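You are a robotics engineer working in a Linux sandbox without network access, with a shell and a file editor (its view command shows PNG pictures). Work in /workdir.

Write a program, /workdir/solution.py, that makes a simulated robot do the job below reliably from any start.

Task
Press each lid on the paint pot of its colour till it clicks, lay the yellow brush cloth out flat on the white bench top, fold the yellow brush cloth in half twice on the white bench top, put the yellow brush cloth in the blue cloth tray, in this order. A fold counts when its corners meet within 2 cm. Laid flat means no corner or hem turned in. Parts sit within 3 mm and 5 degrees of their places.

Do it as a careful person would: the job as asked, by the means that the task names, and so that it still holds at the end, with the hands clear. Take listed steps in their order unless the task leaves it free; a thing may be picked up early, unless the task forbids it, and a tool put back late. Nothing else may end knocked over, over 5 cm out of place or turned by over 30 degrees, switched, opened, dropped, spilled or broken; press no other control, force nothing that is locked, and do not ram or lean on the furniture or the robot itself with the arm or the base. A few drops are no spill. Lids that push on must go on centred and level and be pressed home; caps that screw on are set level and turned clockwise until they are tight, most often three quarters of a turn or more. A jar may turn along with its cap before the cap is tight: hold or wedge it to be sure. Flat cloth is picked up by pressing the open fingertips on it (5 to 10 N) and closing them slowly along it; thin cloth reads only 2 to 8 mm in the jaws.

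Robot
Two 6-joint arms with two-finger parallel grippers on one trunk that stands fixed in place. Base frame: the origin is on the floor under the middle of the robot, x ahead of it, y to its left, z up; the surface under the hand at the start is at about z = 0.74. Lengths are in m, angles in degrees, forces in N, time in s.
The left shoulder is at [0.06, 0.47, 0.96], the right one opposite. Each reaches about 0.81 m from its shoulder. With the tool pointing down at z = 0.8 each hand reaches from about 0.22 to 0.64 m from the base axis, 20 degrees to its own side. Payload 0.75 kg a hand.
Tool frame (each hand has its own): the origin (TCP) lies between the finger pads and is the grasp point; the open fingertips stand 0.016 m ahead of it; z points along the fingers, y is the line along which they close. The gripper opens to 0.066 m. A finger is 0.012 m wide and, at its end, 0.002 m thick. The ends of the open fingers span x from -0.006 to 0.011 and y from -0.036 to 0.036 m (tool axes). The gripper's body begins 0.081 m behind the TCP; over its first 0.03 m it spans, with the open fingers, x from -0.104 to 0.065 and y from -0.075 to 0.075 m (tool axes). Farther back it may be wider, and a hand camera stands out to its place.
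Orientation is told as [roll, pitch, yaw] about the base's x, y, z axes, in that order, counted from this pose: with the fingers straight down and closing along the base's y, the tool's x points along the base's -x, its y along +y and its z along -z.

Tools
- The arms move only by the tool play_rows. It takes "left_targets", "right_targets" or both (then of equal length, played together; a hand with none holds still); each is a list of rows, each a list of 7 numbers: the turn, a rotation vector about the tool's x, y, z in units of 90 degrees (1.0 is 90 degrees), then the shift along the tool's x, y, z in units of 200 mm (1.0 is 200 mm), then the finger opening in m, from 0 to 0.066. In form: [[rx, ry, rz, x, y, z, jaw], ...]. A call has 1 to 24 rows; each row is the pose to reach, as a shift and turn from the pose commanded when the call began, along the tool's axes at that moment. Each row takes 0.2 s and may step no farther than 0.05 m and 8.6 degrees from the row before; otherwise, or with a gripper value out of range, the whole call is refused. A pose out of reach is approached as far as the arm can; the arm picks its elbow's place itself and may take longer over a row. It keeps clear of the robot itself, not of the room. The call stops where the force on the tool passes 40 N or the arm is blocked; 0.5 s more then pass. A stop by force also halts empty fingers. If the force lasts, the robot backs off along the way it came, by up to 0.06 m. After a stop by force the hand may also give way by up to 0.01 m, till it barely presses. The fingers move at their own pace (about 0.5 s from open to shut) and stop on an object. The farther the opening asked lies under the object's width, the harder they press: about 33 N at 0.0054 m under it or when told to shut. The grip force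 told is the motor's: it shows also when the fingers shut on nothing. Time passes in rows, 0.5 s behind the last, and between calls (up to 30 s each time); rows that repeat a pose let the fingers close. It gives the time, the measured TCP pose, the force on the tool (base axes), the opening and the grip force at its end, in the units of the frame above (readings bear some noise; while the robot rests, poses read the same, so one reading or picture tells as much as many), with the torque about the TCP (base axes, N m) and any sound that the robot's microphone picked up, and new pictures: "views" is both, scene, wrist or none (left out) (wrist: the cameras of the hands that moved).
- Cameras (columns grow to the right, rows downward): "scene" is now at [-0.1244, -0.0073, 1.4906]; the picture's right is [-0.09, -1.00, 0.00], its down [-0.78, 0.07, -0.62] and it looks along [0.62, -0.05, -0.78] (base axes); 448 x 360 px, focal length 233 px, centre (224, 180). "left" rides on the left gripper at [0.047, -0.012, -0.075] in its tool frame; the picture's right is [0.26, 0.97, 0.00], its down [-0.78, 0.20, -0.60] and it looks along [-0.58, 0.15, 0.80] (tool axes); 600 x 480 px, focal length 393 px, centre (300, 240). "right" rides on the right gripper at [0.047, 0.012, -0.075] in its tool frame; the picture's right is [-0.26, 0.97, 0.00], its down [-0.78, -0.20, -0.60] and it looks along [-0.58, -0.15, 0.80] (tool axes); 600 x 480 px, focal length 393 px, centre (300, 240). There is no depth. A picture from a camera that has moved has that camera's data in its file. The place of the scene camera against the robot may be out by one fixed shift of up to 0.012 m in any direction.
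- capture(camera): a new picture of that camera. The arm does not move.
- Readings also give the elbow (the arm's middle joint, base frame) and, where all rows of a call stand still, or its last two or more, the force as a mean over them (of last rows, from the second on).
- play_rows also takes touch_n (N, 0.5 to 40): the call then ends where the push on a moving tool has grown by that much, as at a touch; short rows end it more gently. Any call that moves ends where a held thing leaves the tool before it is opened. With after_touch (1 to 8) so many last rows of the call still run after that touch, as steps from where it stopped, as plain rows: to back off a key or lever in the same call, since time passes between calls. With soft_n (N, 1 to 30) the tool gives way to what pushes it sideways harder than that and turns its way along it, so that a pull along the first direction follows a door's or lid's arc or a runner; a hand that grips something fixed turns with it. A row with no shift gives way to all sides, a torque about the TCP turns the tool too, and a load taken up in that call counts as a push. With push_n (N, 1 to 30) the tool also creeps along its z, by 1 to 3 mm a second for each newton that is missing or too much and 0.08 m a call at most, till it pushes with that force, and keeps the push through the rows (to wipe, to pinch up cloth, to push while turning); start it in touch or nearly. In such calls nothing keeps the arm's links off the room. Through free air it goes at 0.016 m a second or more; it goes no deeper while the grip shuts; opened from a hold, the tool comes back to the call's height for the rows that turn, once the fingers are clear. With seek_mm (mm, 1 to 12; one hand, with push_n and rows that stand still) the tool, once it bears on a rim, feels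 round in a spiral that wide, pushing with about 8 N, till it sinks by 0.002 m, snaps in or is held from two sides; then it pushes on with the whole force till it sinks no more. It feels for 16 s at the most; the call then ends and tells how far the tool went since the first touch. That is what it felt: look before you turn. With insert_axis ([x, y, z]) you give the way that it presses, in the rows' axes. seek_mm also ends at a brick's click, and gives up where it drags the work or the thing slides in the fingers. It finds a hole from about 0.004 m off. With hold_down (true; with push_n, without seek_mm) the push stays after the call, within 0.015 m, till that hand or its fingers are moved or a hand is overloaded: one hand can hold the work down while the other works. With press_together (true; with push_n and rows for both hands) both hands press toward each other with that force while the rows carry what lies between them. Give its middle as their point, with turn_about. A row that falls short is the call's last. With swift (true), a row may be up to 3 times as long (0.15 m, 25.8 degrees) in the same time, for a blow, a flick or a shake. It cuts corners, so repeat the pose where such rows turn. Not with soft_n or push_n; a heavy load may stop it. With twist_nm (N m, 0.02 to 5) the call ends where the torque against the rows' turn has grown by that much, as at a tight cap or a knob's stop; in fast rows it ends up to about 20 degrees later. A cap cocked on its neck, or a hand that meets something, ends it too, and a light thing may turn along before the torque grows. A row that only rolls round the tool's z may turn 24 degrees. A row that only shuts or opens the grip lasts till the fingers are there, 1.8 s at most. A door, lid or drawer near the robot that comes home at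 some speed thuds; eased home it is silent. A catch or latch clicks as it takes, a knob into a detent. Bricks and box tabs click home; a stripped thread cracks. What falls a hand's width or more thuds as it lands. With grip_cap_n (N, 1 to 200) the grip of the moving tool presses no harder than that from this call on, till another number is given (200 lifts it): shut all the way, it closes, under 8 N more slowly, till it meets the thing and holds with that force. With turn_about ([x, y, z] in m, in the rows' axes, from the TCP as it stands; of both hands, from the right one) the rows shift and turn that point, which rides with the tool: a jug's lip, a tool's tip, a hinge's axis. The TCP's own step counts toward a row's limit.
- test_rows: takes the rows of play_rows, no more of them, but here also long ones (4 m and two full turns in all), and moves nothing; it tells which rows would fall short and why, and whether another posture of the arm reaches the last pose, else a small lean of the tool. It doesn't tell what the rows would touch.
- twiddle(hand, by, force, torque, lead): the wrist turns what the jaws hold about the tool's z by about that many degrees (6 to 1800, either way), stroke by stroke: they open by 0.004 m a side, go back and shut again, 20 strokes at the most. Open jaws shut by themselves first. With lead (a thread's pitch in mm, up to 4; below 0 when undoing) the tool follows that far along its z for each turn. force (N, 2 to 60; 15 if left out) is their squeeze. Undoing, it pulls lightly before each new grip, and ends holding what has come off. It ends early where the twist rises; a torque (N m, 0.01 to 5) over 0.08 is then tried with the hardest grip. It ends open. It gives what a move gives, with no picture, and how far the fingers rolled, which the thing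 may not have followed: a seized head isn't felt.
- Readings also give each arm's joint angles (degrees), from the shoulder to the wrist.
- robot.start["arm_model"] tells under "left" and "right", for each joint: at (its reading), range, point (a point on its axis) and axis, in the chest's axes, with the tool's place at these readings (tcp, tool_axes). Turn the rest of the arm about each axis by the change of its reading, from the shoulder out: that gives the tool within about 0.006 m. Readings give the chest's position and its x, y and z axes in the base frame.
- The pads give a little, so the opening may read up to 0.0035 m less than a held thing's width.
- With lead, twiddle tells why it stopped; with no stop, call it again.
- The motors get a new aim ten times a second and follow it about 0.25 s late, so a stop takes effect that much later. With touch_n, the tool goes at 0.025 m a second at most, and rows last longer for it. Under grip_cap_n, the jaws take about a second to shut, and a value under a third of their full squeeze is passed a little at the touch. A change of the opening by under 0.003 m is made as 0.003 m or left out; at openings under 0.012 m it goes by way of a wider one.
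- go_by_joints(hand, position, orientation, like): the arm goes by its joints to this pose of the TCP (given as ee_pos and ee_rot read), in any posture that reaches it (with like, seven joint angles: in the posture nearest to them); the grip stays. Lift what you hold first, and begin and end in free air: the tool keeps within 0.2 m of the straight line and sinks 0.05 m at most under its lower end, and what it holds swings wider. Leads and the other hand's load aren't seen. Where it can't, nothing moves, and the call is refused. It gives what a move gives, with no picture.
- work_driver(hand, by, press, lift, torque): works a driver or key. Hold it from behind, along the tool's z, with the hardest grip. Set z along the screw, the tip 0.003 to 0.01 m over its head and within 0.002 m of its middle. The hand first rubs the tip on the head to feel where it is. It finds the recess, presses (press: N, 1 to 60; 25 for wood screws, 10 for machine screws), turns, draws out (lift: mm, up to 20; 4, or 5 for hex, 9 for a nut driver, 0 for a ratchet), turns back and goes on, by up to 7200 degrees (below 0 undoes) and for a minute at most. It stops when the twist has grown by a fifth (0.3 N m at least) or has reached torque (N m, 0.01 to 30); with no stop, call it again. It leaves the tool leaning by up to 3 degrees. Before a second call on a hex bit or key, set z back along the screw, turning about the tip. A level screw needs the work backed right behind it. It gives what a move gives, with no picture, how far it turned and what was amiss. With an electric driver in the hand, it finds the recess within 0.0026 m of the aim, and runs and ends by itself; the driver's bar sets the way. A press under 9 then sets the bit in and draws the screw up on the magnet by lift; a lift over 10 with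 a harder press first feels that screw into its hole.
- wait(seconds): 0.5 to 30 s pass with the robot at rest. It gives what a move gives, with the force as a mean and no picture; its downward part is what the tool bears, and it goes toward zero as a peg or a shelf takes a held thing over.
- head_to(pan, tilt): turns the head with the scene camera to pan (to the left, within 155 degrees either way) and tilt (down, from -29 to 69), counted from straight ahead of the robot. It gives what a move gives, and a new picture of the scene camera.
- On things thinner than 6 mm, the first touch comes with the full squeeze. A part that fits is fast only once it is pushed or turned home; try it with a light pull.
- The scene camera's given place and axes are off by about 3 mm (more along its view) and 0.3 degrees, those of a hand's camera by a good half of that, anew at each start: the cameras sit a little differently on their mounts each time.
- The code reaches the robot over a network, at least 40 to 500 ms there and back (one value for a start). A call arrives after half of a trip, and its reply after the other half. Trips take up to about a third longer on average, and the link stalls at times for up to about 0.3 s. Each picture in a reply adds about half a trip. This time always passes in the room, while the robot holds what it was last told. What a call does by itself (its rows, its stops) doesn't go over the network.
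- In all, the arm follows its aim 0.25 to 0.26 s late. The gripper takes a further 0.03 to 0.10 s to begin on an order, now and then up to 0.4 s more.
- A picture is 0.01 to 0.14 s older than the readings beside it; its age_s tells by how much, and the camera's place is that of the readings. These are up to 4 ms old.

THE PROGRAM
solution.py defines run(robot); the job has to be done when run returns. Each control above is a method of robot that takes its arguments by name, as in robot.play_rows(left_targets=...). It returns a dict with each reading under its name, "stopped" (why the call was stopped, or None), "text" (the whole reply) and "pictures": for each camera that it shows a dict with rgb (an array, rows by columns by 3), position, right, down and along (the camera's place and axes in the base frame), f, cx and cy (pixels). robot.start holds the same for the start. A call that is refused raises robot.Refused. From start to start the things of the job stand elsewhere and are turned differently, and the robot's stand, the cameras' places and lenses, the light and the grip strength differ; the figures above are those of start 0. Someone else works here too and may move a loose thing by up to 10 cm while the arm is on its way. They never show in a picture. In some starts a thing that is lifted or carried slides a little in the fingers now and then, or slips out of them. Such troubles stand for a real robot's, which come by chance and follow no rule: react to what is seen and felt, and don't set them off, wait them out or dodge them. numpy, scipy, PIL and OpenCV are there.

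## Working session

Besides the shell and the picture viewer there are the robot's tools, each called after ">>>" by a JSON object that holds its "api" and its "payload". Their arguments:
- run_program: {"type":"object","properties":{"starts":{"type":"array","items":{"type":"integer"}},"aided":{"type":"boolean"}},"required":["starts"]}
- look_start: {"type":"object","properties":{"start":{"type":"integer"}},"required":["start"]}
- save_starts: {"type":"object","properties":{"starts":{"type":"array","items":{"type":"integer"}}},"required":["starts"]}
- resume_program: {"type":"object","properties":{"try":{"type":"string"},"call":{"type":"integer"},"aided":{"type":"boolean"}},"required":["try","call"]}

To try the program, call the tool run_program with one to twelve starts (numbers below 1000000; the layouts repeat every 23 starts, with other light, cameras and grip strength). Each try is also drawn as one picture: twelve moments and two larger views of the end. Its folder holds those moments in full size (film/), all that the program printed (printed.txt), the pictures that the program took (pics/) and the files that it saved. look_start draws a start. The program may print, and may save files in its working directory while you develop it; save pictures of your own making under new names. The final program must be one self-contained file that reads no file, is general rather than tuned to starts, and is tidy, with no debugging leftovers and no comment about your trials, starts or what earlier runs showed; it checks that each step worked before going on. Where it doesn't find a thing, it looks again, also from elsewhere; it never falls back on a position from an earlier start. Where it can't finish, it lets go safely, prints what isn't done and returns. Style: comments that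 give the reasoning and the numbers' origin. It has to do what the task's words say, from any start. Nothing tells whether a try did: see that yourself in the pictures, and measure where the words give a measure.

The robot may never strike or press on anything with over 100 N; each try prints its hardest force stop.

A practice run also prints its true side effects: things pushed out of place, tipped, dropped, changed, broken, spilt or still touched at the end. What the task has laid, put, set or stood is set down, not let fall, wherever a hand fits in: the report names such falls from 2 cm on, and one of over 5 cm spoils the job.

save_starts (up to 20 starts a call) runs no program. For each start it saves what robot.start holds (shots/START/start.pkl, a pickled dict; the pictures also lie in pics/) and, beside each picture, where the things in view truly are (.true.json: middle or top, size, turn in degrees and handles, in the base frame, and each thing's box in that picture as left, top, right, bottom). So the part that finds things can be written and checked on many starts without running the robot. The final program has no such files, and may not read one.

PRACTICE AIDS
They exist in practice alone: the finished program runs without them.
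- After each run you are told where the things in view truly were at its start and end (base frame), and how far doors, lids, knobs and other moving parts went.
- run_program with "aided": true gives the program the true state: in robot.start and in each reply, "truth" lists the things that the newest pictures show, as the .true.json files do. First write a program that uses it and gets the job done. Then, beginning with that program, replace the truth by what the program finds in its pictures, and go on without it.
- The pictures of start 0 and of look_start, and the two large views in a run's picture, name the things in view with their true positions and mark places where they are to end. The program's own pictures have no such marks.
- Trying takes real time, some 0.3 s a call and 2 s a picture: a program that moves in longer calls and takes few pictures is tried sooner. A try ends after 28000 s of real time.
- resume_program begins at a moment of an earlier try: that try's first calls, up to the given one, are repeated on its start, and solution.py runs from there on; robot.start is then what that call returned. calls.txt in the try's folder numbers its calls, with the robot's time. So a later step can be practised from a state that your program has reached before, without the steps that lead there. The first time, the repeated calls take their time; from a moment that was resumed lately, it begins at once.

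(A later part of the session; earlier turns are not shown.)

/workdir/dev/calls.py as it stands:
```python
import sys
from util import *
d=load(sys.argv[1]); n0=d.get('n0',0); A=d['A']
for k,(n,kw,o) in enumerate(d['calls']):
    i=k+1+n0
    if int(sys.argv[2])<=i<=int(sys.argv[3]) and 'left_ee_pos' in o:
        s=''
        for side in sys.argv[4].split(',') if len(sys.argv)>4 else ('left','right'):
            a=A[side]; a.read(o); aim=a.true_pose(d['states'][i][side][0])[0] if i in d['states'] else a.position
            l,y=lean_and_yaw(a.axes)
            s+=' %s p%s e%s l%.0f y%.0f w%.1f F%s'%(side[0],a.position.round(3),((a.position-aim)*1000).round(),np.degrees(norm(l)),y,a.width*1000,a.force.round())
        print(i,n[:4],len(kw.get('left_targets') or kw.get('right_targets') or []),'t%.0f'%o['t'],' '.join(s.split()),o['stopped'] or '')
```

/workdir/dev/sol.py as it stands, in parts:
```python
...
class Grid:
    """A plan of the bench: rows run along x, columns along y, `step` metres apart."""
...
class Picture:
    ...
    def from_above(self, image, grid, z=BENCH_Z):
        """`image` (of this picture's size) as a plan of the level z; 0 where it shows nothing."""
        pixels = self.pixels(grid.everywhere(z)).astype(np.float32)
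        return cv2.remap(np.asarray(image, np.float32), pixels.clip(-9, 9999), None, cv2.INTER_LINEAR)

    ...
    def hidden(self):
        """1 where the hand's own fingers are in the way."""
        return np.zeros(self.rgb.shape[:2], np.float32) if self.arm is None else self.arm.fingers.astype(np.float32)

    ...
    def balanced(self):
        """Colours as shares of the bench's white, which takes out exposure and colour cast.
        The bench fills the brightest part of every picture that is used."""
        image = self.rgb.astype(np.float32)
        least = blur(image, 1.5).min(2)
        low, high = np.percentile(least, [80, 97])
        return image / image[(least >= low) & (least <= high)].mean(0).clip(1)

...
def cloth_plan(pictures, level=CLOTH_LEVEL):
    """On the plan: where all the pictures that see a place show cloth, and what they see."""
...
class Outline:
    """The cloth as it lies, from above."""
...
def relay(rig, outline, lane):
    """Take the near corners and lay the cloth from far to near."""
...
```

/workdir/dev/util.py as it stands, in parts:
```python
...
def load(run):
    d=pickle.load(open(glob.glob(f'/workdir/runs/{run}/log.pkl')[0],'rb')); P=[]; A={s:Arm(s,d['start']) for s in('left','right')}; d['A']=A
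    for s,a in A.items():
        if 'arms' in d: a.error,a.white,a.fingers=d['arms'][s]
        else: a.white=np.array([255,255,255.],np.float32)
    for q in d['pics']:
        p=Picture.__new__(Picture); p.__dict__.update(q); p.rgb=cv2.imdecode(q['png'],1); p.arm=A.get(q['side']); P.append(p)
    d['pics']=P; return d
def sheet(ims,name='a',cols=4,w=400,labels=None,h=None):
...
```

>>> {"api": "run_program", "payload": {"starts": [0,2,14,15,16,22,5,9], "aided": true}}

```text
start 0: the program ran to its end; ended at 697 s after 310 calls; force stops 0; side effects: none; picture: runs/024_start0/film.png
truly, at the start (base frame, m): paint pot strip middle [0.441, 0.382, 0.765], turned -73.0 degrees; blue pot lid middle [0.354, 0.2, 0.754], turned 95.0 degrees; green pot lid middle [0.365, 0.109, 0.754], turned -119.0 degrees; red pot lid middle [0.316, 0.373, 0.751], turned 53.0 degrees; black pot lid middle [0.347, 0.267, 0.754], turned 95.0 degrees; yellow brush cloth middle [0.495, -0.048, 0.763], its own corners [[0.417, -0.129, 0.741], [0.49, -0.067, 0.741], [0.587, 0.026, 0.747], [0.415, -0.086, 0.757]], 22% lying open; white bench top top [0.6, -0.23, 0.74], turned -90.0 degrees; cloth tray top [0.457, -0.447, 0.744], turned -116.0 degrees; paint pot board middle [0.395, 0.238, 0.744], turned -85.0 degrees
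truly, at the end (base frame, m): paint pot strip middle [0.441, 0.382, 0.765], turned -73.0 degrees; blue pot lid middle [0.354, 0.2, 0.754], turned 95.0 degrees; green pot lid middle [0.364, 0.111, 0.754], turned -115.0 degrees; red pot lid middle [0.316, 0.373, 0.751], turned 53.0 degrees; black pot lid middle [0.347, 0.267, 0.754], turned 95.0 degrees; yellow brush cloth middle [0.463, -0.101, 0.767], its own corners [[0.465, -0.109, 0.743], [0.442, -0.114, 0.741], [0.439, -0.018, 0.748], [0.454, -0.042, 0.759]], 15% lying open; white bench top top [0.6, -0.23, 0.74], turned -90.0 degrees; cloth tray top [0.457, -0.447, 0.744], turned -116.0 degrees; paint pot board middle [0.395, 0.238, 0.744], turned -85.0 degrees; blue cloth tray middle [0.457, -0.447, 0.752], turned -116.0 degrees

start 2: the program ran to its end; ended at 669 s after 306 calls; force stops 0; side effects: none; picture: runs/024_start2/film.png
truly, at the start (base frame, m): paint pot strip middle [0.428, 0.344, 0.766], turned -94.0 degrees; blue pot lid middle [0.278, 0.209, 0.754], turned 9.0 degrees; green pot lid middle [0.33, 0.284, 0.754], turned 89.0 degrees; red pot lid middle [0.317, 0.375, 0.753], turned -51.0 degrees; black pot lid middle [0.385, 0.122, 0.754], turned 164.0 degrees; yellow brush cloth middle [0.47, -0.113, 0.763], its own corners [[0.386, -0.194, 0.742], [0.472, -0.141, 0.741], [0.557, -0.053, 0.741], [0.376, -0.109, 0.75]], 23% lying open; white bench top top [0.6, -0.23, 0.74], turned -90.0 degrees; cloth tray top [0.418, -0.507, 0.744], turned -78.0 degrees; paint pot board middle [0.361, 0.234, 0.744], turned -96.0 degrees
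truly, at the end (base frame, m): paint pot strip middle [0.428, 0.344, 0.766], turned -94.0 degrees; blue pot lid middle [0.278, 0.209, 0.754], turned 9.0 degrees; green pot lid middle [0.33, 0.284, 0.754], turned 89.0 degrees; red pot lid middle [0.317, 0.375, 0.753], turned -51.0 degrees; black pot lid middle [0.385, 0.122, 0.754], turned 164.0 degrees; yellow brush cloth middle [0.456, -0.487, 0.761], its own corners [[0.43, -0.568, 0.745], [0.434, -0.58, 0.749], [0.402, -0.57, 0.765], [0.389, -0.515, 0.758]], 20% lying open; white bench top top [0.6, -0.23, 0.74], turned -90.0 degrees; cloth tray top [0.418, -0.507, 0.744], turned -78.0 degrees; blue cloth tray middle [0.418, -0.507, 0.752], turned -78.0 degrees; paint pot board middle [0.361, 0.234, 0.744], turned -96.0 degrees

start 14: the program ran to its end; ended at 816 s after 347 calls; force stops 0; side effects: none; picture: runs/024_start14/film.png
truly, at the start (base frame, m): paint pot strip middle [0.447, 0.351, 0.766], turned 83.0 degrees; blue pot lid middle [0.34, 0.212, 0.754], turned 90.0 degrees; green pot lid middle [0.341, 0.144, 0.754], turned 90.0 degrees; red pot lid middle [0.447, 0.161, 0.754], turned 44.0 degrees; black pot lid middle [0.34, 0.28, 0.754], turned 90.0 degrees; yellow brush cloth middle [0.505, -0.092, 0.765], its own corners [[0.442, -0.18, 0.744], [0.517, -0.102, 0.741], [0.56, -0.021, 0.741], [0.42, -0.057, 0.741]], 20% lying open; white bench top top [0.6, -0.23, 0.74], turned -90.0 degrees; cloth tray top [0.419, -0.444, 0.744], turned -104.0 degrees; paint pot board middle [0.385, 0.246, 0.744], turned -90.0 degrees
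truly, at the end (base frame, m): paint pot strip middle [0.447, 0.351, 0.766], turned 83.0 degrees; blue pot lid middle [0.34, 0.212, 0.754], turned 90.0 degrees; green pot lid middle [0.341, 0.144, 0.754], turned 90.0 degrees; red pot lid middle [0.447, 0.161, 0.754], turned 44.0 degrees; black pot lid middle [0.34, 0.28, 0.754], turned 90.0 degrees; yellow brush cloth middle [0.434, -0.392, 0.762], its own corners [[0.411, -0.512, 0.756], [0.377, -0.303, 0.741], [0.357, -0.218, 0.741], [0.484, -0.536, 0.745]], 27% lying open; white bench top top [0.6, -0.23, 0.74], turned -90.0 degrees; cloth tray top [0.419, -0.444, 0.744], turned -104.0 degrees; blue cloth tray middle [0.419, -0.444, 0.752], turned -104.0 degrees; paint pot board middle [0.385, 0.246, 0.744], turned -90.0 degrees

start 15: the program ran to its end; ended at 741 s after 344 calls; force stops 0; side effects: none; picture: runs/024_start15/film.png
truly, at the start (base frame, m): paint pot strip middle [0.457, 0.332, 0.764], turned 96.0 degrees; blue pot lid middle [0.271, 0.199, 0.753], turned -78.0 degrees; green pot lid middle [0.344, 0.152, 0.754], turned 94.0 degrees; red pot lid middle [0.329, 0.351, 0.754], turned 130.0 degrees; black pot lid middle [0.316, 0.268, 0.754], turned 91.0 degrees; yellow brush cloth middle [0.457, -0.088, 0.762], its own corners [[0.377, -0.17, 0.745], [0.474, -0.104, 0.741], [0.532, -0.009, 0.741], [0.395, -0.103, 0.761]], 24% lying open; white bench top top [0.6, -0.23, 0.74], turned -90.0 degrees; cloth tray top [0.428, -0.404, 0.744], turned -100.0 degrees; paint pot board middle [0.362, 0.235, 0.744], turned -89.0 degrees
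truly, at the end (base frame, m): paint pot strip middle [0.457, 0.332, 0.764], turned 96.0 degrees; blue pot lid middle [0.271, 0.199, 0.753], turned -78.0 degrees; green pot lid middle [0.344, 0.152, 0.754], turned 94.0 degrees; red pot lid middle [0.329, 0.351, 0.754], turned 130.0 degrees; black pot lid middle [0.316, 0.268, 0.754], turned 91.0 degrees; yellow brush cloth middle [0.487, -0.067, 0.743], its own corners [[0.31, -0.236, 0.744], [0.592, -0.178, 0.745], [0.633, 0.095, 0.745], [0.272, 0.053, 0.747]], 87% lying open; white bench top top [0.6, -0.23, 0.74], turned -90.0 degrees; cloth tray top [0.428, -0.404, 0.744], turned -100.0 degrees; paint pot board middle [0.362, 0.235, 0.744], turned -89.0 degrees; blue cloth tray middle [0.428, -0.404, 0.752], turned -100.0 degrees

start 16: the program ran to its end; ended at 897 s after 388 calls; force stops 0; side effects: none; picture: runs/024_start16/film.png
truly, at the start (base frame, m): paint pot strip middle [0.462, 0.214, 0.764], turned -90.0 degrees; blue pot lid middle [0.333, 0.217, 0.754], turned 61.0 degrees; green pot lid middle [0.388, 0.369, 0.754], turned -153.0 degrees; red pot lid middle [0.294, 0.376, 0.752], turned 138.0 degrees; black pot lid middle [0.325, 0.297, 0.754], turned 12.0 degrees; yellow brush cloth middle [0.457, -0.088, 0.762], its own corners [[0.377, -0.17, 0.745], [0.474, -0.104, 0.741], [0.532, -0.009, 0.741], [0.395, -0.103, 0.761]], 24% lying open; white bench top top [0.6, -0.23, 0.74], turned -90.0 degrees; cloth tray top [0.439, -0.505, 0.744], turned -104.0 degrees; paint pot board middle [0.364, 0.241, 0.744], turned -86.0 degrees
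truly, at the end (base frame, m): paint pot strip middle [0.462, 0.214, 0.764], turned -90.0 degrees; blue pot lid middle [0.333, 0.217, 0.754], turned 61.0 degrees; green pot lid middle [0.388, 0.369, 0.754], turned -153.0 degrees; red pot lid middle [0.294, 0.376, 0.752], turned 138.0 degrees; black pot lid middle [0.325, 0.297, 0.754], turned 12.0 degrees; yellow brush cloth middle [0.47, -0.072, 0.758], its own corners [[0.466, -0.116, 0.744], [0.477, -0.157, 0.741], [0.418, -0.046, 0.741], [0.462, -0.026, 0.76]], 18% lying open; white bench top top [0.6, -0.23, 0.74], turned -90.0 degrees; cloth tray top [0.439, -0.505, 0.744], turned -104.0 degrees; paint pot board middle [0.364, 0.241, 0.744], turned -86.0 degrees; blue cloth tray middle [0.439, -0.505, 0.752], turned -104.0 degrees

start 22: the program ran to its end; ended at 698 s after 336 calls; force stops 0; side effects: none; picture: runs/024_start22/film.png
truly, at the start (base frame, m): paint pot strip middle [0.456, 0.234, 0.764], turned -81.0 degrees; blue pot lid middle [0.317, 0.209, 0.754], turned 94.0 degrees; green pot lid middle [0.361, 0.108, 0.752], turned -127.0 degrees; red pot lid middle [0.307, 0.344, 0.754], turned 94.0 degrees; black pot lid middle [0.278, 0.14, 0.753], turned -110.0 degrees; yellow brush cloth middle [0.457, -0.088, 0.762], its own corners [[0.377, -0.17, 0.745], [0.474, -0.104, 0.741], [0.532, -0.009, 0.741], [0.395, -0.103, 0.761]], 24% lying open; white bench top top [0.6, -0.23, 0.74], turned -90.0 degrees; cloth tray top [0.421, -0.439, 0.744], turned -93.0 degrees; paint pot board middle [0.359, 0.246, 0.744], turned -86.0 degrees
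truly, at the end (base frame, m): paint pot strip middle [0.456, 0.234, 0.764], turned -81.0 degrees; blue pot lid middle [0.317, 0.209, 0.754], turned 94.0 degrees; green pot lid middle [0.361, 0.108, 0.752], turned -127.0 degrees; red pot lid middle [0.307, 0.344, 0.754], turned 94.0 degrees; black pot lid middle [0.278, 0.14, 0.753], turned -110.0 degrees; yellow brush cloth middle [0.466, 0.092, 0.756], its own corners [[0.547, 0.03, 0.741], [0.354, -0.072, 0.741], [0.463, 0.083, 0.741], [0.497, 0.229, 0.781]], 40% lying open; white bench top top [0.6, -0.23, 0.74], turned -90.0 degrees; cloth tray top [0.421, -0.439, 0.744], turned -93.0 degrees; paint pot board middle [0.359, 0.246, 0.744], turned -86.0 degrees; blue cloth tray middle [0.421, -0.439, 0.752], turned -93.0 degrees

start 5: the program ran to its end; ended at 663 s after 320 calls; force stops 0; side effects: none; picture: runs/024_start5/film.png
truly, at the start (base frame, m): paint pot strip middle [0.426, 0.234, 0.766], turned -88.0 degrees; blue pot lid middle [0.309, 0.18, 0.754], turned 90.0 degrees; green pot lid middle [0.31, 0.107, 0.752], turned 35.0 degrees; red pot lid middle [0.35, 0.344, 0.754], turned 146.0 degrees; black pot lid middle [0.335, 0.264, 0.754], turned 92.0 degrees; yellow brush cloth middle [0.437, -0.137, 0.761], its own corners [[0.36, -0.217, 0.749], [0.459, -0.159, 0.741], [0.505, -0.061, 0.741], [0.34, -0.154, 0.746]], 23% lying open; white bench top top [0.6, -0.23, 0.74], turned -90.0 degrees; cloth tray top [0.449, -0.436, 0.744], turned -90.0 degrees; paint pot board middle [0.381, 0.232, 0.744], turned -88.0 degrees
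truly, at the end (base frame, m): paint pot strip middle [0.426, 0.234, 0.766], turned -88.0 degrees; blue pot lid middle [0.309, 0.18, 0.754], turned 90.0 degrees; green pot lid middle [0.31, 0.107, 0.752], turned 35.0 degrees; red pot lid middle [0.35, 0.344, 0.754], turned 146.0 degrees; black pot lid middle [0.335, 0.264, 0.754], turned 92.0 degrees; yellow brush cloth middle [0.397, -0.105, 0.743], its own corners [[0.243, 0.069, 0.741], [0.627, -0.006, 0.742], [0.554, -0.284, 0.747], [0.214, -0.211, 0.741]], 89% lying open; white bench top top [0.6, -0.23, 0.74], turned -90.0 degrees; cloth tray top [0.449, -0.436, 0.744], turned -90.0 degrees; paint pot board middle [0.381, 0.232, 0.744], turned -88.0 degrees; blue cloth tray middle [0.449, -0.436, 0.752], turned -90.0 degrees

start 9: the program ran to its end; ended at 798 s after 381 calls; force stops 0; side effects: none; picture: runs/024_start9/film.png
truly, at the start (base frame, m): paint pot strip middle [0.409, 0.333, 0.766], turned -92.0 degrees; blue pot lid middle [0.3, 0.222, 0.754], turned -128.0 degrees; green pot lid middle [0.293, 0.149, 0.752], turned -167.0 degrees; red pot lid middle [0.287, 0.357, 0.751], turned 94.0 degrees; black pot lid middle [0.34, 0.295, 0.754], turned 90.0 degrees; yellow brush cloth middle [0.452, -0.032, 0.764], its own corners [[0.368, -0.106, 0.741], [0.451, -0.045, 0.741], [0.52, 0.058, 0.741], [0.35, -0.055, 0.741]], 20% lying open; white bench top top [0.6, -0.23, 0.74], turned -90.0 degrees; cloth tray top [0.421, -0.414, 0.744], turned -85.0 degrees; paint pot board middle [0.385, 0.26, 0.744], turned -90.0 degrees
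truly, at the end (base frame, m): paint pot strip middle [0.409, 0.333, 0.766], turned -92.0 degrees; blue pot lid middle [0.3, 0.222, 0.754], turned -128.0 degrees; green pot lid middle [0.293, 0.149, 0.752], turned -167.0 degrees; red pot lid middle [0.287, 0.357, 0.751], turned 94.0 degrees; black pot lid middle [0.34, 0.295, 0.754], turned 90.0 degrees; yellow brush cloth middle [0.535, -0.005, 0.746], its own corners [[0.424, 0.129, 0.742], [0.604, 0.106, 0.742], [0.594, -0.151, 0.743], [0.346, -0.135, 0.741]], 72% lying open; white bench top top [0.6, -0.23, 0.74], turned -90.0 degrees; cloth tray top [0.421, -0.414, 0.744], turned -85.0 degrees; paint pot board middle [0.385, 0.26, 0.744], turned -90.0 degrees; blue cloth tray middle [0.421, -0.414, 0.752], turned -85.0 degrees
```

```bash
cd /workdir; cat > dev/sm <<'E'
#!/bin/bash
# sm RUN starts... : short summaries
r=$1; shift; for s in "$@"; do echo "== $s"; grep -E "${RE:-OUT|etback|HUNG|Error}" /workdir/runs/${r}_start$s/log.txt | sed -E 's/\. / /g; s/\.\]/]/g; s/  +/ /g; s/^\[([0-9]+) ([0-9]+)\/[0-9]+\]/\1 \2s/; s/OUT //' | cut -c1-${N:-130}; done
E
dev/sm 024 0 2 14 15 16 22 5 9
```

```text
== 0
10 10s start open 0.22 area 0.195 size [192 164] yaw 8 clean 0000 d [ 96 135 205 46 230 79] top 0.812
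87 186s unfold open 0.73 area 0.741 size [366 308] yaw 0 clean 0100 d [289 271 272 258 463 287] top 0.771
138 306s setback unfold the cloth isn't in the fingers
156 335s drop open 0.2 area 0.178 size [154 173] yaw 14 clean 0000 d [172 133 90 76 60 126] top 0.818
231 521s unfold open 0.7 area 0.716 size [322 313] yaw 3 clean 0100 d [263 292 183 244 347 343] top 0.783
292 666s setback unfold the cloth isn't in the fingers
310 695s drop open 0.15 area 0.139 size [150 153] yaw -20 clean 0100 d [24 96 30 70 95 75] top 0.831
== 2
10 10s start open 0.23 area 0.221 size [197 172] yaw 3 clean 0000 d [101 122 190 86 222 102] top 0.809
102 214s unfold open 0.64 area 0.681 size [408 313] yaw -6 clean 0100 d [319 237 313 160 254 456] top 0.779
180 385s unfold open 0.97 area 1.013 size [416 320] yaw 0 clean 1101 d [399 293 402 277 502 480] top 0.764
201 435s relay1 open 1 area 1.024 size [417 310] yaw -1 clean 1011 d [415 254 359 285 448 490] top 0.762
236 510s iron open 1 area 1.055 size [432 309] yaw 3 clean 1111 d [415 290 406 286 510 492] top 0.762
248 540s HUNG w [2.4, 2.8] z [0.778 0.782 0.779 0.782]
261 562s fold1 open 0.5 area 0.523 size [212 302] yaw 1 clean 1111 d [ 10 295 22 289 299 285] top 0.763
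274 592s HUNG w [3.2, 5.6] z [0.772 0.77 0.771 0.8 ]
288 620s fold2 open 0.27 area 0.264 size [158 220] yaw 16 clean 0101 d [26 13 70 90 36 80] top 0.785
297 650s HUNG w [3.2] z [0.844 0.827 0.831 0.849]
306 667s tray [13 37 57 68 34 80]
== 14
10 11s start open 0.2 area 0.179 size [185 143] yaw 14 clean 0110 d [108 92 145 125 198 107] top 0.817
102 219s unfold open 0.8 area 0.841 size [354 322] yaw 7 clean 1100 d [291 263 257 291 391 387] top 0.766
121 267s relay2 open 0.99 area 1.032 size [420 306] yaw -2 clean 1110 d [407 291 410 290 507 496] top 0.748
142 319s relay3 open 0.93 area 0.963 size [405 303] yaw -2 clean 0110 d [384 290 398 265 472 486] top 0.764
228 524s unfold open 0.87 area 0.906 size [369 332] yaw -5 clean 1100 d [324 294 316 291 431 435] top 0.763
248 574s relay0 open 0.88 area 0.919 size [378 307] yaw -2 clean 0111 d [312 297 352 288 451 433] top 0.766
276 636s iron open 1 area 1.045 size [422 308] yaw 2 clean 1111 d [405 295 414 288 498 507] top 0.755
287 670s HUNG w [2.5, 2.5] z [0.772 0.764 0.766 0.766]
300 695s fold1 open 0.5 area 0.531 size [210 300] yaw 0 clean 1111 d [ 15 297 6 291 295 293] top 0.756
313 736s HUNG w [3.9, 2.2] z [0.777 0.741 0.741 0.774]
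327 766s fold2 open 0.28 area 0.272 size [175 222] yaw 15 clean 0101 d [94 63 69 8 71 98] top 0.776
338 791s HUNG w [3.1] z [0.848 0.741 0.741 0.84 ]
347 814s tray [212 87 342 78 299 256]
== 15
10 9s start open 0.24 area 0.235 size [206 168] yaw 10 clean 0100 d [117 111 167 71 224 81] top 0.809
88 189s unfold open 0.91 area 0.969 size [415 303] yaw -2 clean 1110 d [414 257 305 296 394 496] top 0.772
108 232s relay0 open 0.98 area 1.005 size [414 300] yaw 1 clean 0011 d [405 296 411 276 505 492] top 0.757
136 289s iron open 1 area 1.045 size [418 304] yaw 0 clean 1111 d [412 291 415 294 507 507] top 0.747
147 311s HUNG w [2.3, 2.3] z [0.766 0.764 0.766 0.765]
160 332s fold1 open 0.51 area 0.531 size [211 301] yaw -1 clean 1111 d [ 8 295 5 296 298 293] top 0.755
173 374s HUNG w [3.1, 3.4] z [0.782 0.795 0.803 0.78 ]
187 419s fold2 open 0.27 area 0.265 size [161 213] yaw 13 clean 1110 d [12 24 49 16 35 25] top 0.766
187 419s setback fold2 again
198 431s drop open 0.27 area 0.265 size [161 214] yaw 13 clean 1110 d [12 24 49 16 35 25] top 0.766
250 550s setback unfold the cloth is out of reach
268 577s drop open 0.18 area 0.163 size [162 165] yaw 15 clean 0000 d [128 133 124 76 102 84] top 0.823
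344 740s unfold open 0.87 area 0.918 size [385 335] yaw 2 clean 1100 d [288 276 363 292 462 395] top 0.775
== 16
10 11s start open 0.24 area 0.233 size [205 167] yaw 10 clean 0100 d [117 111 167 71 224 81] top 0.809
85 193s unfold open 0.81 area 0.847 size [353 339] yaw 2 clean 1000 d [283 265 290 288 368 427] top 0.772
159 372s setback unfold the cloth is out of reach
177 402s drop open 0.16 area 0.138 size [162 139] yaw 36 clean 0010 d [ 51 147 146 34 118 62] top 0.79
255 588s unfold open 0.83 area 0.865 size [376 319] yaw 3 clean 1101 d [324 237 327 295 458 376] top 0.758
277 645s relay3 open 0.86 area 0.890 size [393 313] yaw -5 clean 0010 d [312 279 394 253 442 437] top 0.784
370 865s setback unfold the cloth isn't in the fingers
388 895s drop open 0.18 area 0.163 size [146 169] yaw -13 clean 0100 d [ 43 126 52 91 85 133] top 0.809
== 22
10 9s start open 0.24 area 0.232 size [203 167] yaw 10 clean 0100 d [117 111 167 71 224 81] top 0.809
96 212s unfold open 0.87 area 0.911 size [370 320] yaw 2 clean 1101 d [299 241 319 296 408 408] top 0.763
117 259s relay0 open 0.97 area 1.003 size [409 304] yaw -2 clean 0111 d [406 289 382 294 499 480] top 0.758
146 318s iron open 0.99 area 1.045 size [420 300] yaw 0 clean 1111 d [413 292 415 296 507 508] top 0.747
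157 340s HUNG w [2, 2.6] z [0.773 0.77 0.784 0.793]
170 361s fold1 open 0.5 area 0.503 size [210 300] yaw -3 clean 1011 d [ 10 293 21 298 292 299] top 0.77
183 401s HUNG w [3.3, 4.3] z [0.78 0.783 0.81 0.779]
197 427s fold2 open 0.28 area 0.275 size [160 234] yaw 13 clean 0100 d [11 51 46 22 61 11] top 0.766
197 427s setback fold2 again
208 440s drop open 0.28 area 0.273 size [160 233] yaw 12 clean 1100 d [11 51 46 22 61 11] top 0.766
233 494s setback unfold the hanging cloth isn't seen
249 518s drop open 0.22 area 0.188 size [237 143] yaw 29 clean 0011 d [ 12 190 200 35 202 33] top 0.794
278 592s setback unfold the cloth isn't in the fingers
289 604s drop open 0.18 area 0.151 size [204 139] yaw -19 clean 1000 d [ 73 137 54 108 89 128] top 0.794
320 672s setback unfold the hanging cloth isn't seen
336 698s drop open 0.4 area 0.394 size [187 385] yaw -30 clean 0000 d [218 189 155 209 99 336] top 0.788
== 5
60 95s start open 0.23 area 0.215 size [195 169] yaw 4 clean 0100 d [115 108 189 66 213 119] top 0.807
137 278s unfold open 0.71 area 0.747 size [411 287] yaw -5 clean 1100 d [370 223 329 124 293 463] top 0.774
155 321s setback unfold a pose is out of reach
172 349s drop open 0.17 area 0.143 size [201 127] yaw 24 clean 0000 d [ 68 71 76 86 25 144] top 0.856
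246 538s unfold open 0.87 area 0.905 size [371 303] yaw 2 clean 1101 d [309 252 327 297 410 429] top 0.77
265 585s relay0 open 0.89 area 0.909 size [393 302] yaw -11 clean 1011 d [391 287 348 281 470 461] top 0.766
265 585s setback iron the cloth is out of reach
276 600s drop open 0.89 area 0.912 size [393 302] yaw -11 clean 0011 d [391 287 348 281 470 461] top 0.766
276 600s setback iron the cloth is out of reach
287 616s drop open 0.89 area 0.910 size [393 302] yaw -11 clean 0011 d [391 287 348 281 470 461] top 0.766
287 616s setback iron the cloth is out of reach
298 631s drop open 0.89 area 0.909 size [393 303] yaw -11 clean 0011 d [391 287 348 281 470 461] top 0.766
298 631s setback iron the cloth is out of reach
309 646s drop open 0.89 area 0.911 size [393 303] yaw -11 clean 1011 d [391 287 348 281 470 461] top 0.766
309 646s setback iron the cloth is out of reach
320 662s drop open 0.89 area 0.910 size [393 303] yaw -11 clean 0011 d [391 287 348 281 470 461] top 0.766
== 9
60 82s start open 0.2 area 0.174 size [196 141] yaw 16 clean 0000 d [103 124 204 54 224 101] top 0.816
137 255s unfold open 0.8 area 0.853 size [350 332] yaw -4 clean 1100 d [302 262 270 296 416 381] top 0.771
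156 298s relay2 open 0.91 area 0.943 size [414 304] yaw 3 clean 1010 d [405 287 348 260 507 416] top 0.759
231 462s unfold open 0.57 area 0.609 size [336 337] yaw 7 clean 0000 d [265 270 210 170 379 207] top 0.78
306 634s unfold open 0.71 area 0.754 size [333 356] yaw 4 clean 0000 d [220 282 274 266 363 373] top 0.777
381 798s unfold open 0.72 area 0.775 size [347 330] yaw -6 clean 0101 d [181 257 249 275 328 353] top 0.777
```

```bash
cd /workdir
cd dev; cat >> util.py <<'E'
def ortho(P,G,z=.742):
    """blend of the two hand pictures, seen from above"""
    im=[np.dstack([p.from_above(p.balanced()[...,k]*235,G,z) for k in range(3)]) for p in P]
    h=[p.from_above(1-p.hidden(),G,z) for p in P]; w=np.linspace(0,1,G.shape[1])[None,:]
    wa=h[0]*(w+.01)**6; wb=h[1]*(1.01-w)**6
    return ((im[0]*wa[...,None]+im[1]*wb[...,None])/(wa+wb+1e-12)[...,None])[::-1,::-1]
def looks(run,tags):
    P=load(run)['pics']
    return [(P[i],P[i+1],P[i+2]) for i in range(len(P)-2) if P[i].side=='left' and P[i+1].side=='right' and P[i+2].side=='scene' and re.fullmatch(tags,P[i].tag)]
E
python3 - <<'E'
from util import *
ims=[];lab=[]
for r in ['024_start2','024_start14','024_start15','024_start22']:
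    L=looks(r,'fold1|fold2'); H=looks(r,'hung')
    G=Grid(.24,.56,-.28,.12,.001)
    ims+=[ortho(L[0][:2],G),H[1][0].rgb,H[1][2].rgb[110:270,130:330],ortho(L[1][:2],G)]; lab+=[r[4:],'hungL','hung','f2']
sheet(ims,'a',4,400,lab)
E
```

```text
(no output)
```

View /workdir/dev/a.png

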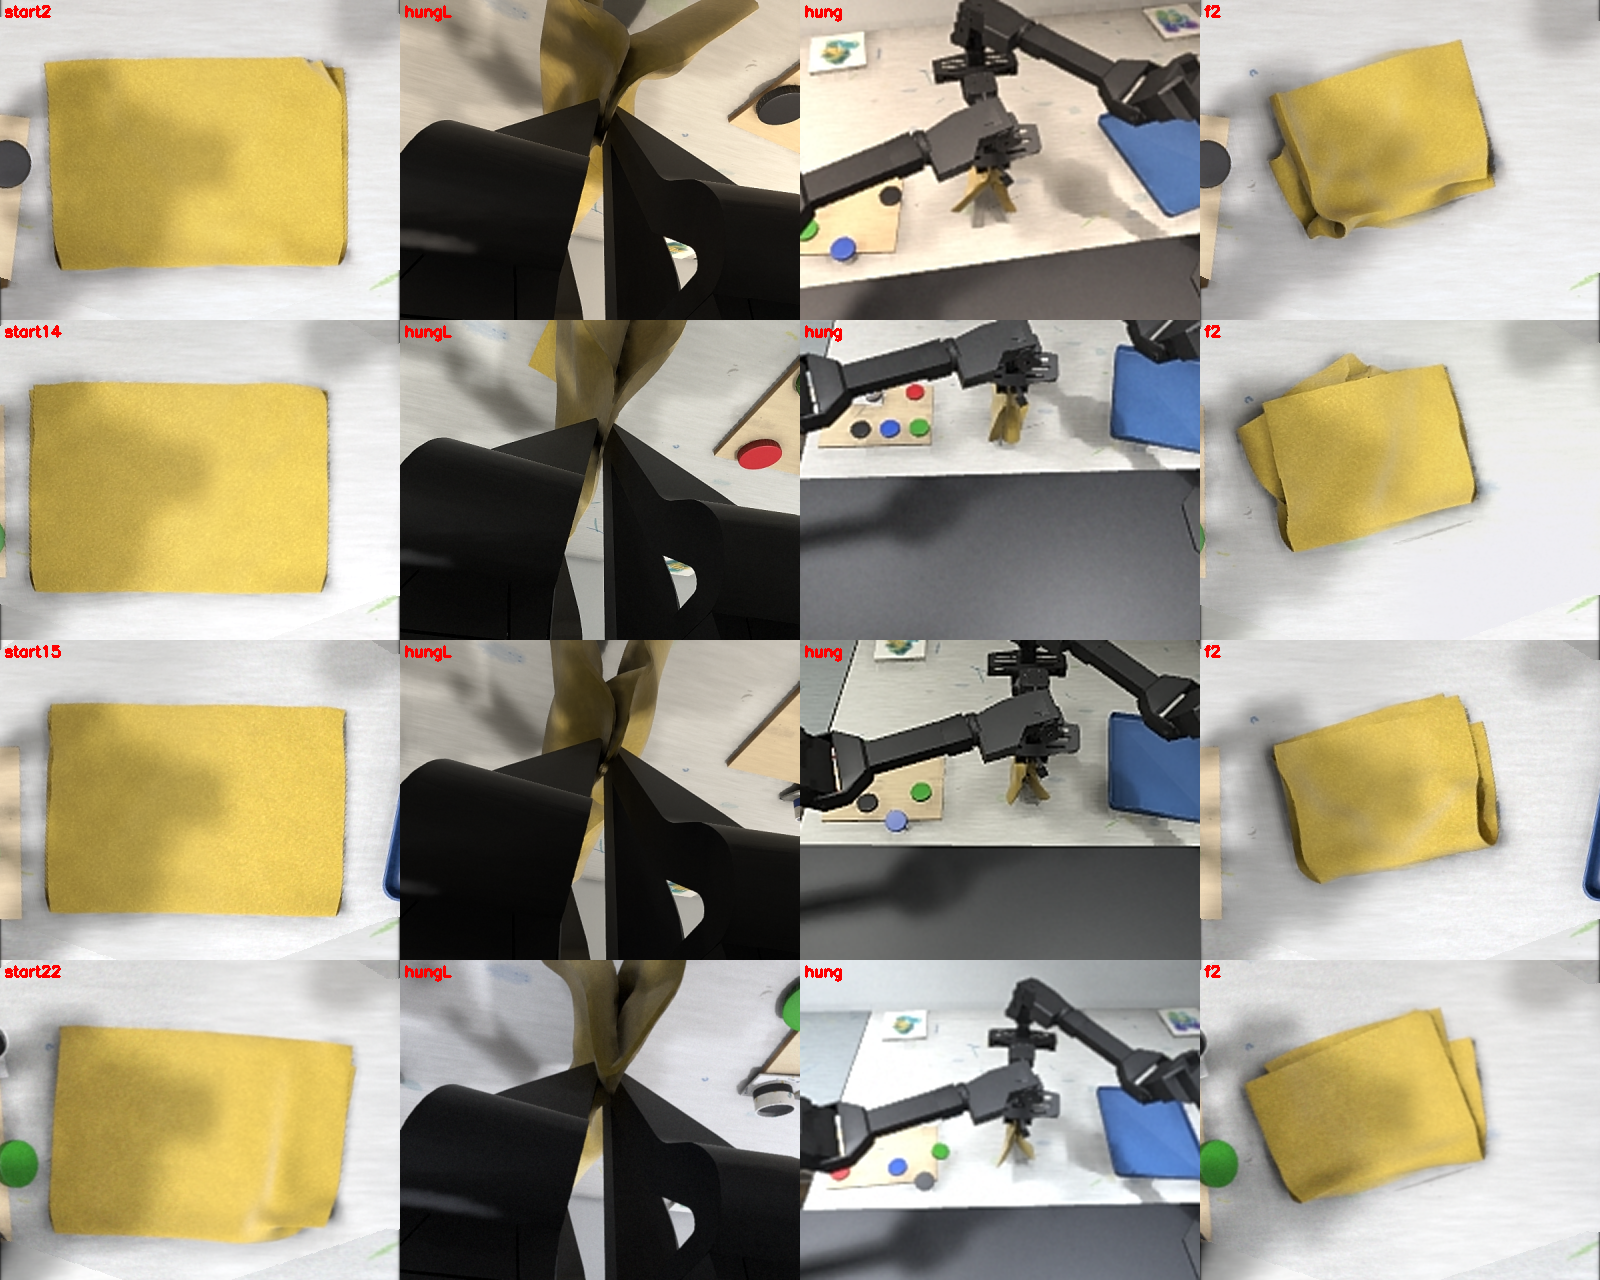

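```bash
cd /workdir/dev; python3 - <<'E'
from util import *
for r in ['024_start2','024_start15','024_start22']:
    d=load(r); P=[p for p in d['pics'] if p.side=='scene' and p.tag in('fold1','fold2','hung')][:4]
    print(r)
    for p in P[1:]:
        o=np.array(p.truth['yellow brush cloth']['own_corners']); print(' ',p.n,p.tag,(o*1000).astype(int).tolist())
E
python3 calls.py 024_start15 163 183 | cut -c1-170
```

```text
024_start2
  261 fold1 [[488, 79, 742], [479, 75, 741], [483, -220, 744], [485, -209, 763]]
  274 hung [[492, -51, 772], [477, -60, 770], [463, -87, 771], [471, -111, 800]]
  288 fold2 [[512, -136, 741], [504, -111, 741], [493, -105, 741], [424, -115, 741]]
024_start15
  160 fold1 [[486, 77, 744], [493, 74, 744], [490, -221, 742], [486, -219, 741]]
  173 hung [[489, -58, 782], [489, -61, 795], [505, -91, 803], [479, -99, 780]]
  187 fold2 [[504, -134, 742], [494, -140, 742], [478, -158, 742], [506, -118, 741]]
024_start22
  170 fold1 [[489, 59, 743], [499, 59, 741], [478, -233, 741], [457, -237, 742]]
  183 hung [[471, -64, 780], [478, -66, 783], [513, -106, 810], [486, -100, 779]]
  197 fold2 [[514, -99, 746], [514, -110, 743], [486, -153, 746], [517, -120, 741]]
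163 play 4 t345 l p[ 0.319 -0.074 0.765] e[-1. 0. 0.] l20 y-1 w66.0 F[-2. 5. 0.] r p[ 0.463 -0.077 0.759] e[-0. -1. -2.] l5 y-1 w66.0 F[ 4. 3. -1.] 
164 play 4 t346 l p[ 0.319 -0.074 0.766] e[-1. -0. 1.] l20 y-1 w66.0 F[-0. 0. 0.] r p[ 0.465 -0.076 0.761] e[ 1. 0. -0.] l5 y-1 w66.0 F[3. 4. 0.] 
165 play 4 t348 l p[ 0.319 -0.075 0.765] e[-1. -0. 1.] l20 y-0 w66.0 F[ 0. -1. -1.] r p[ 0.464 -0.076 0.761] e[-0. -0. -0.] l5 y-1 w66.0 F[-2. -1. -0.] 
166 play 8 t350 l p[ 0.318 -0.074 0.746] e[ -2. -0. -19.] l19 y0 w66.0 F[ 4. -5. 9.] r p[ 0.464 -0.077 0.742] e[ 0. -1. -19.] l5 y-0 w66.0 F[-6. -5. 5.] 
167 play 13 t370 l p[ 0.32 -0.075 0.746] e[-0. -1. 2.] l18 y1 w4.2 F[ 1. -0. 8.] r p[ 0.462 -0.077 0.742] e[-2. -1. 1.] l5 y-0 w3.4 F[-1. -0. 6.] 
168 play 7 t372 l p[ 0.322 -0.074 0.758] e[ 2. 1. 13.] l20 y-1 w3.1 F[-0. 1. 0.] r p[ 0.46 -0.076 0.751] e[-4. 0. 10.] l5 y-0 w3.4 F[-0. -0. -1.] 
169 play 10 t374 l p[ 0.321 -0.073 0.905] e[ 1. 1. 145.] l20 y-1 w3.1 F[ 0. 1. -1.] r p[ 0.461 -0.075 0.904] e[ -3. 1. 147.] l4 y-1 w3.4 F[-4. -2. -1.] 
173 play 17 t379 l p[ 0.372 -0.005 0.908] e[52. 69. 1.] l20 y-75 w2.9 F[-2. 1. -1.] r p[ 0.41 -0.142 0.906] e[-54. -66. -2.] l5 y-75 w3.4 F[ 2. 4. -0.] 
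174 play 8 t381 l p[0.528 0.047 0.902] e[155. 53. -5.] l20 y-75 w2.9 F[-6. 4. -1.] r p[ 0.562 -0.088 0.9 ] e[152. 56. -8.] l16 y-74 w3.4 F[-1. 1. -1.] 
175 wait 0 t382 l p[0.528 0.047 0.902] e[0. 1. 5.] l20 y-75 w2.9 F[-6. 4. -1.] r p[ 0.562 -0.089 0.9 ] e[-2. 4. 2.] l16 y-74 w3.4 F[-1. -0. -1.] 
176 play 16 t386 l p[ 0.357 -0.001 0.763] e[-170. -47. -134.] l20 y-75 w2.9 F[ 1. -2. 1.] r p[ 0.391 -0.138 0.76 ] e[-173. -46. -138.] l5 y-75 w3.4 F[-2. 1. -2.] 
177 play 5 t388 l p[ 0.346 -0.007 0.759] e[-10. -8. -2.] l26 y-77 w2.9 F[ 0. -1. 3.] r p[ 0.383 -0.138 0.754] e[-10. 1. -6.] l16 y-74 w3.4 F[-0. 2. 1.] 
178 play 11 t410 l p[0.33 0.011 0.796] e[-17. 13. 44.] l25 y-78 w29.9 F[ 2. -0. -2.] r p[ 0.373 -0.149 0.799] e[-11. -9. 47.] l16 y-74 w30.4 F[ 1. 1. -1.] 
179 play 5 t412 l p[0.33 0.012 0.879] e[-1. 1. 82.] l25 y-77 w65.8 F[ 0. 1. -0.] r p[ 0.373 -0.15 0.879] e[ 0. -2. 79.] l16 y-74 w66.0 F[-2. -1. -1.] 
180 play 3 t413 l p[0.329 0.013 0.899] e[-1. 1. 19.] l25 y-77 w65.8 F[-1. 1. -1.] r p[ 0.374 -0.15 0.898] e[ 1. -1. 18.] l16 y-75 w66.0 F[ 2. 2. -0.] 
181 go_b 0 t415 l p[0.379 0.228 1.033] e[ 49. 216. 133.] l11 y-90 w65.8 F[-0. -1. -2.] r p[ 0.374 -0.15 0.898] e[ 1. -2. -2.] l16 y-75 w66.0 F[ 1. 1. -1.] 
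182 go_b 0 t418 l p[0.379 0.228 1.034] e[-1. -1. -6.] l10 y-90 w65.8 F[ 0. -1. -1.] r p[ 0.379 -0.37 1.035] e[ 6. -221. 135.] l10 y90 w66.0 F[-1. 0. -2.] 
183 wait 0 t419 l p[0.379 0.228 1.035] e[-1. -1. -5.] l10 y-90 w65.8 F[ 1. -1. -1.] r p[ 0.379 -0.37 1.036] e[-1. 2. -4.] l10 y90 w66.0 F[-0. 1. -3.] 
```

```bash
cd /workdir/dev; python3 - <<'E'
from util import *
ims=[];lab=[]
for r in ['024_start2','024_start15','024_start22']:
    L=looks(r,'fold2'); H=looks(r,'hung')
    ims+=[H[1][1].rgb,L[0][0].rgb[60:300,150:450],L[0][1].rgb[60:300,150:450]]; lab+=[r[4:]+' hungR','L','R']
sheet(ims,'a',3,520,lab)
E
```

```text
(no output)
```

View /workdir/dev/a.png

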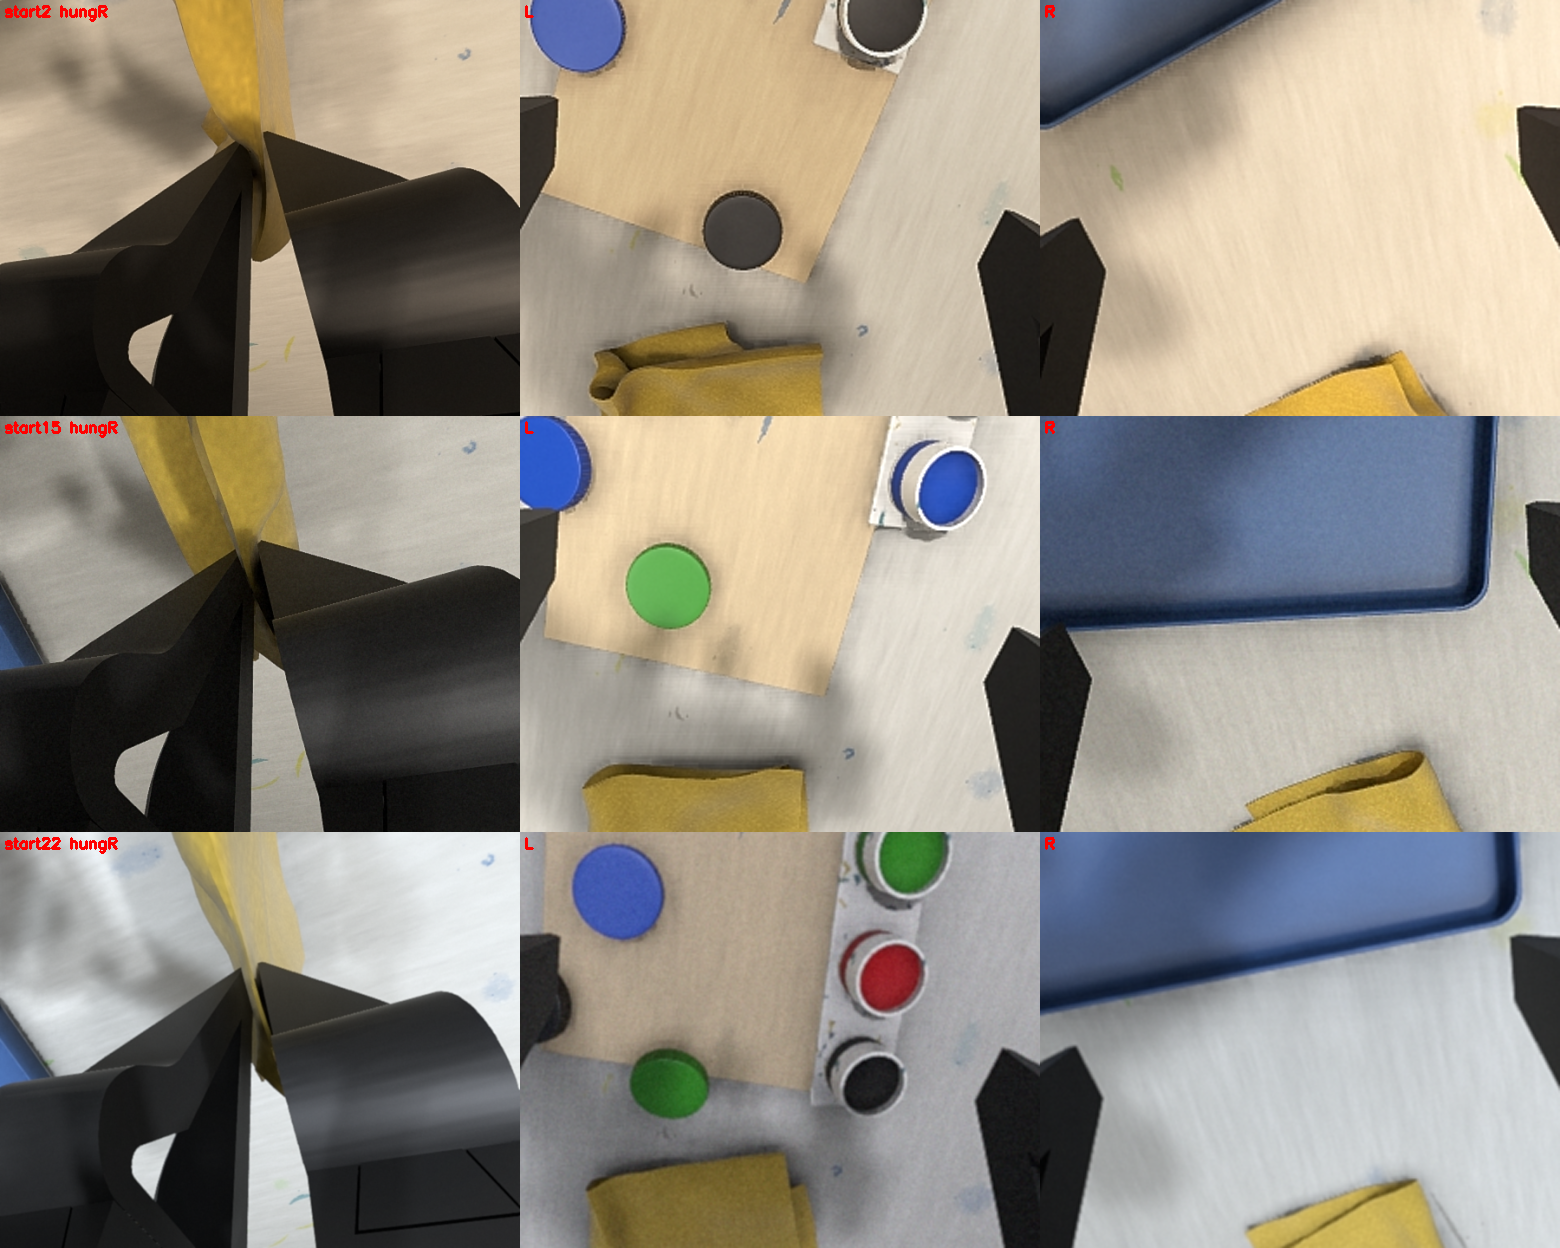

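```bash
cd /workdir; for s in 0 16 22 15 5; do echo == $s; grep -E "take_tail|hold_diag|hold_short|etback unf|>>" runs/024_start$s/log.txt | sed -E 's/^\[([0-9]+) ([0-9]+)\/[0-9]+\]/\1:\2s/; s/take_tail -> /t/; s/hold_diagonal -> .*/DIAG/; s/hold_short_side.*/SHORT/; s/setback unfold//; s/>> stopped in row.*left the tool.*/lost/' | cut -c1-60 | tr '\n' '|'; echo; done; cd dev; python3 calls.py 024_start15 11 82 | awk '{print $1,$2,$3,$4}' | tr '\n' '|'
```

```text
== 0
138:306s  the cloth isn't in the fingers|292:666s  the cloth isn't in the fingers|
== 16
159:372s  the cloth is out of reach|184:421s    lost|370:865s  the cloth isn't in the fingers|
== 22
233:494s  the hanging cloth isn't seen|272:578s    lost|278:592s  the cloth isn't in the fingers|320:672s  the hanging cloth isn't seen|
== 15
17:32s    lost|250:550s  the cloth is out of reach|
== 5
155:321s  a pose is out of reach|
11 go_b 0 t12|12 play 19 t16|13 play 4 t17|14 play 4 t19|15 play 4 t20|16 play 8 t23|17 play 13 t32|18 play 3 t34|19 play 7 t36|20 play 11 t39|21 play 10 t41|22 go_b 0 t44|23 wait 0 t46|25 play 12 t49|26 play 9 t51|28 play 10 t54|30 play 11 t57|31 play 5 t59|32 play 3 t65|33 play 6 t72|34 play 8 t75|35 go_b 0 t78|36 play 8 t80|37 play 3 t82|38 play 14 t85|39 go_b 0 t87|40 go_b 0 t90|41 wait 0 t91|43 play 17 t95|44 play 8 t98|46 play 10 t100|48 play 10 t103|49 play 5 t105|50 play 3 t106|51 play 6 t109|52 play 15 t113|53 go_b 0 t115|54 go_b 0 t117|55 play 12 t120|56 play 6 t122|57 play 17 t126|59 play 5 t128|60 play 17 t132|61 play 3 t133|62 play 6 t135|63 play 13 t138|65 play 9 t141|66 play 4 t142|67 play 4 t144|68 play 4 t145|69 play 8 t148|70 play 13 t158|71 play 7 t160|72 play 10 t163|73 play 10 t166|74 play 7 t168|75 play 7 t170|76 wait 0 t171|77 play 24 t177|78 play 4 t178|79 play 11 t181|80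 play 4 t183|81 play 3 t184|82 go_b 0 t186|
```

```bash
cd /workdir/dev; python3 - <<'E'
from util import *
ims=[];lab=[]
G=Grid(.2,.72,-.3,.14,.0015)
for s in [0,2,14,15,16,22,5,9]:
    for a,b,c in looks('024_start%d'%s,'unfold|relay.'):
        ims.append(ortho((a,b),G)); o=Outline(cloth_plan([a,b])[0]); lab.append('%d %d %s '%(s,c.n,a.tag)+''.join(str(int(c.clean)) for c in o.corners.values()))
sheet(ims,'a',7,235,lab)
E
```

```text
(no output)
```

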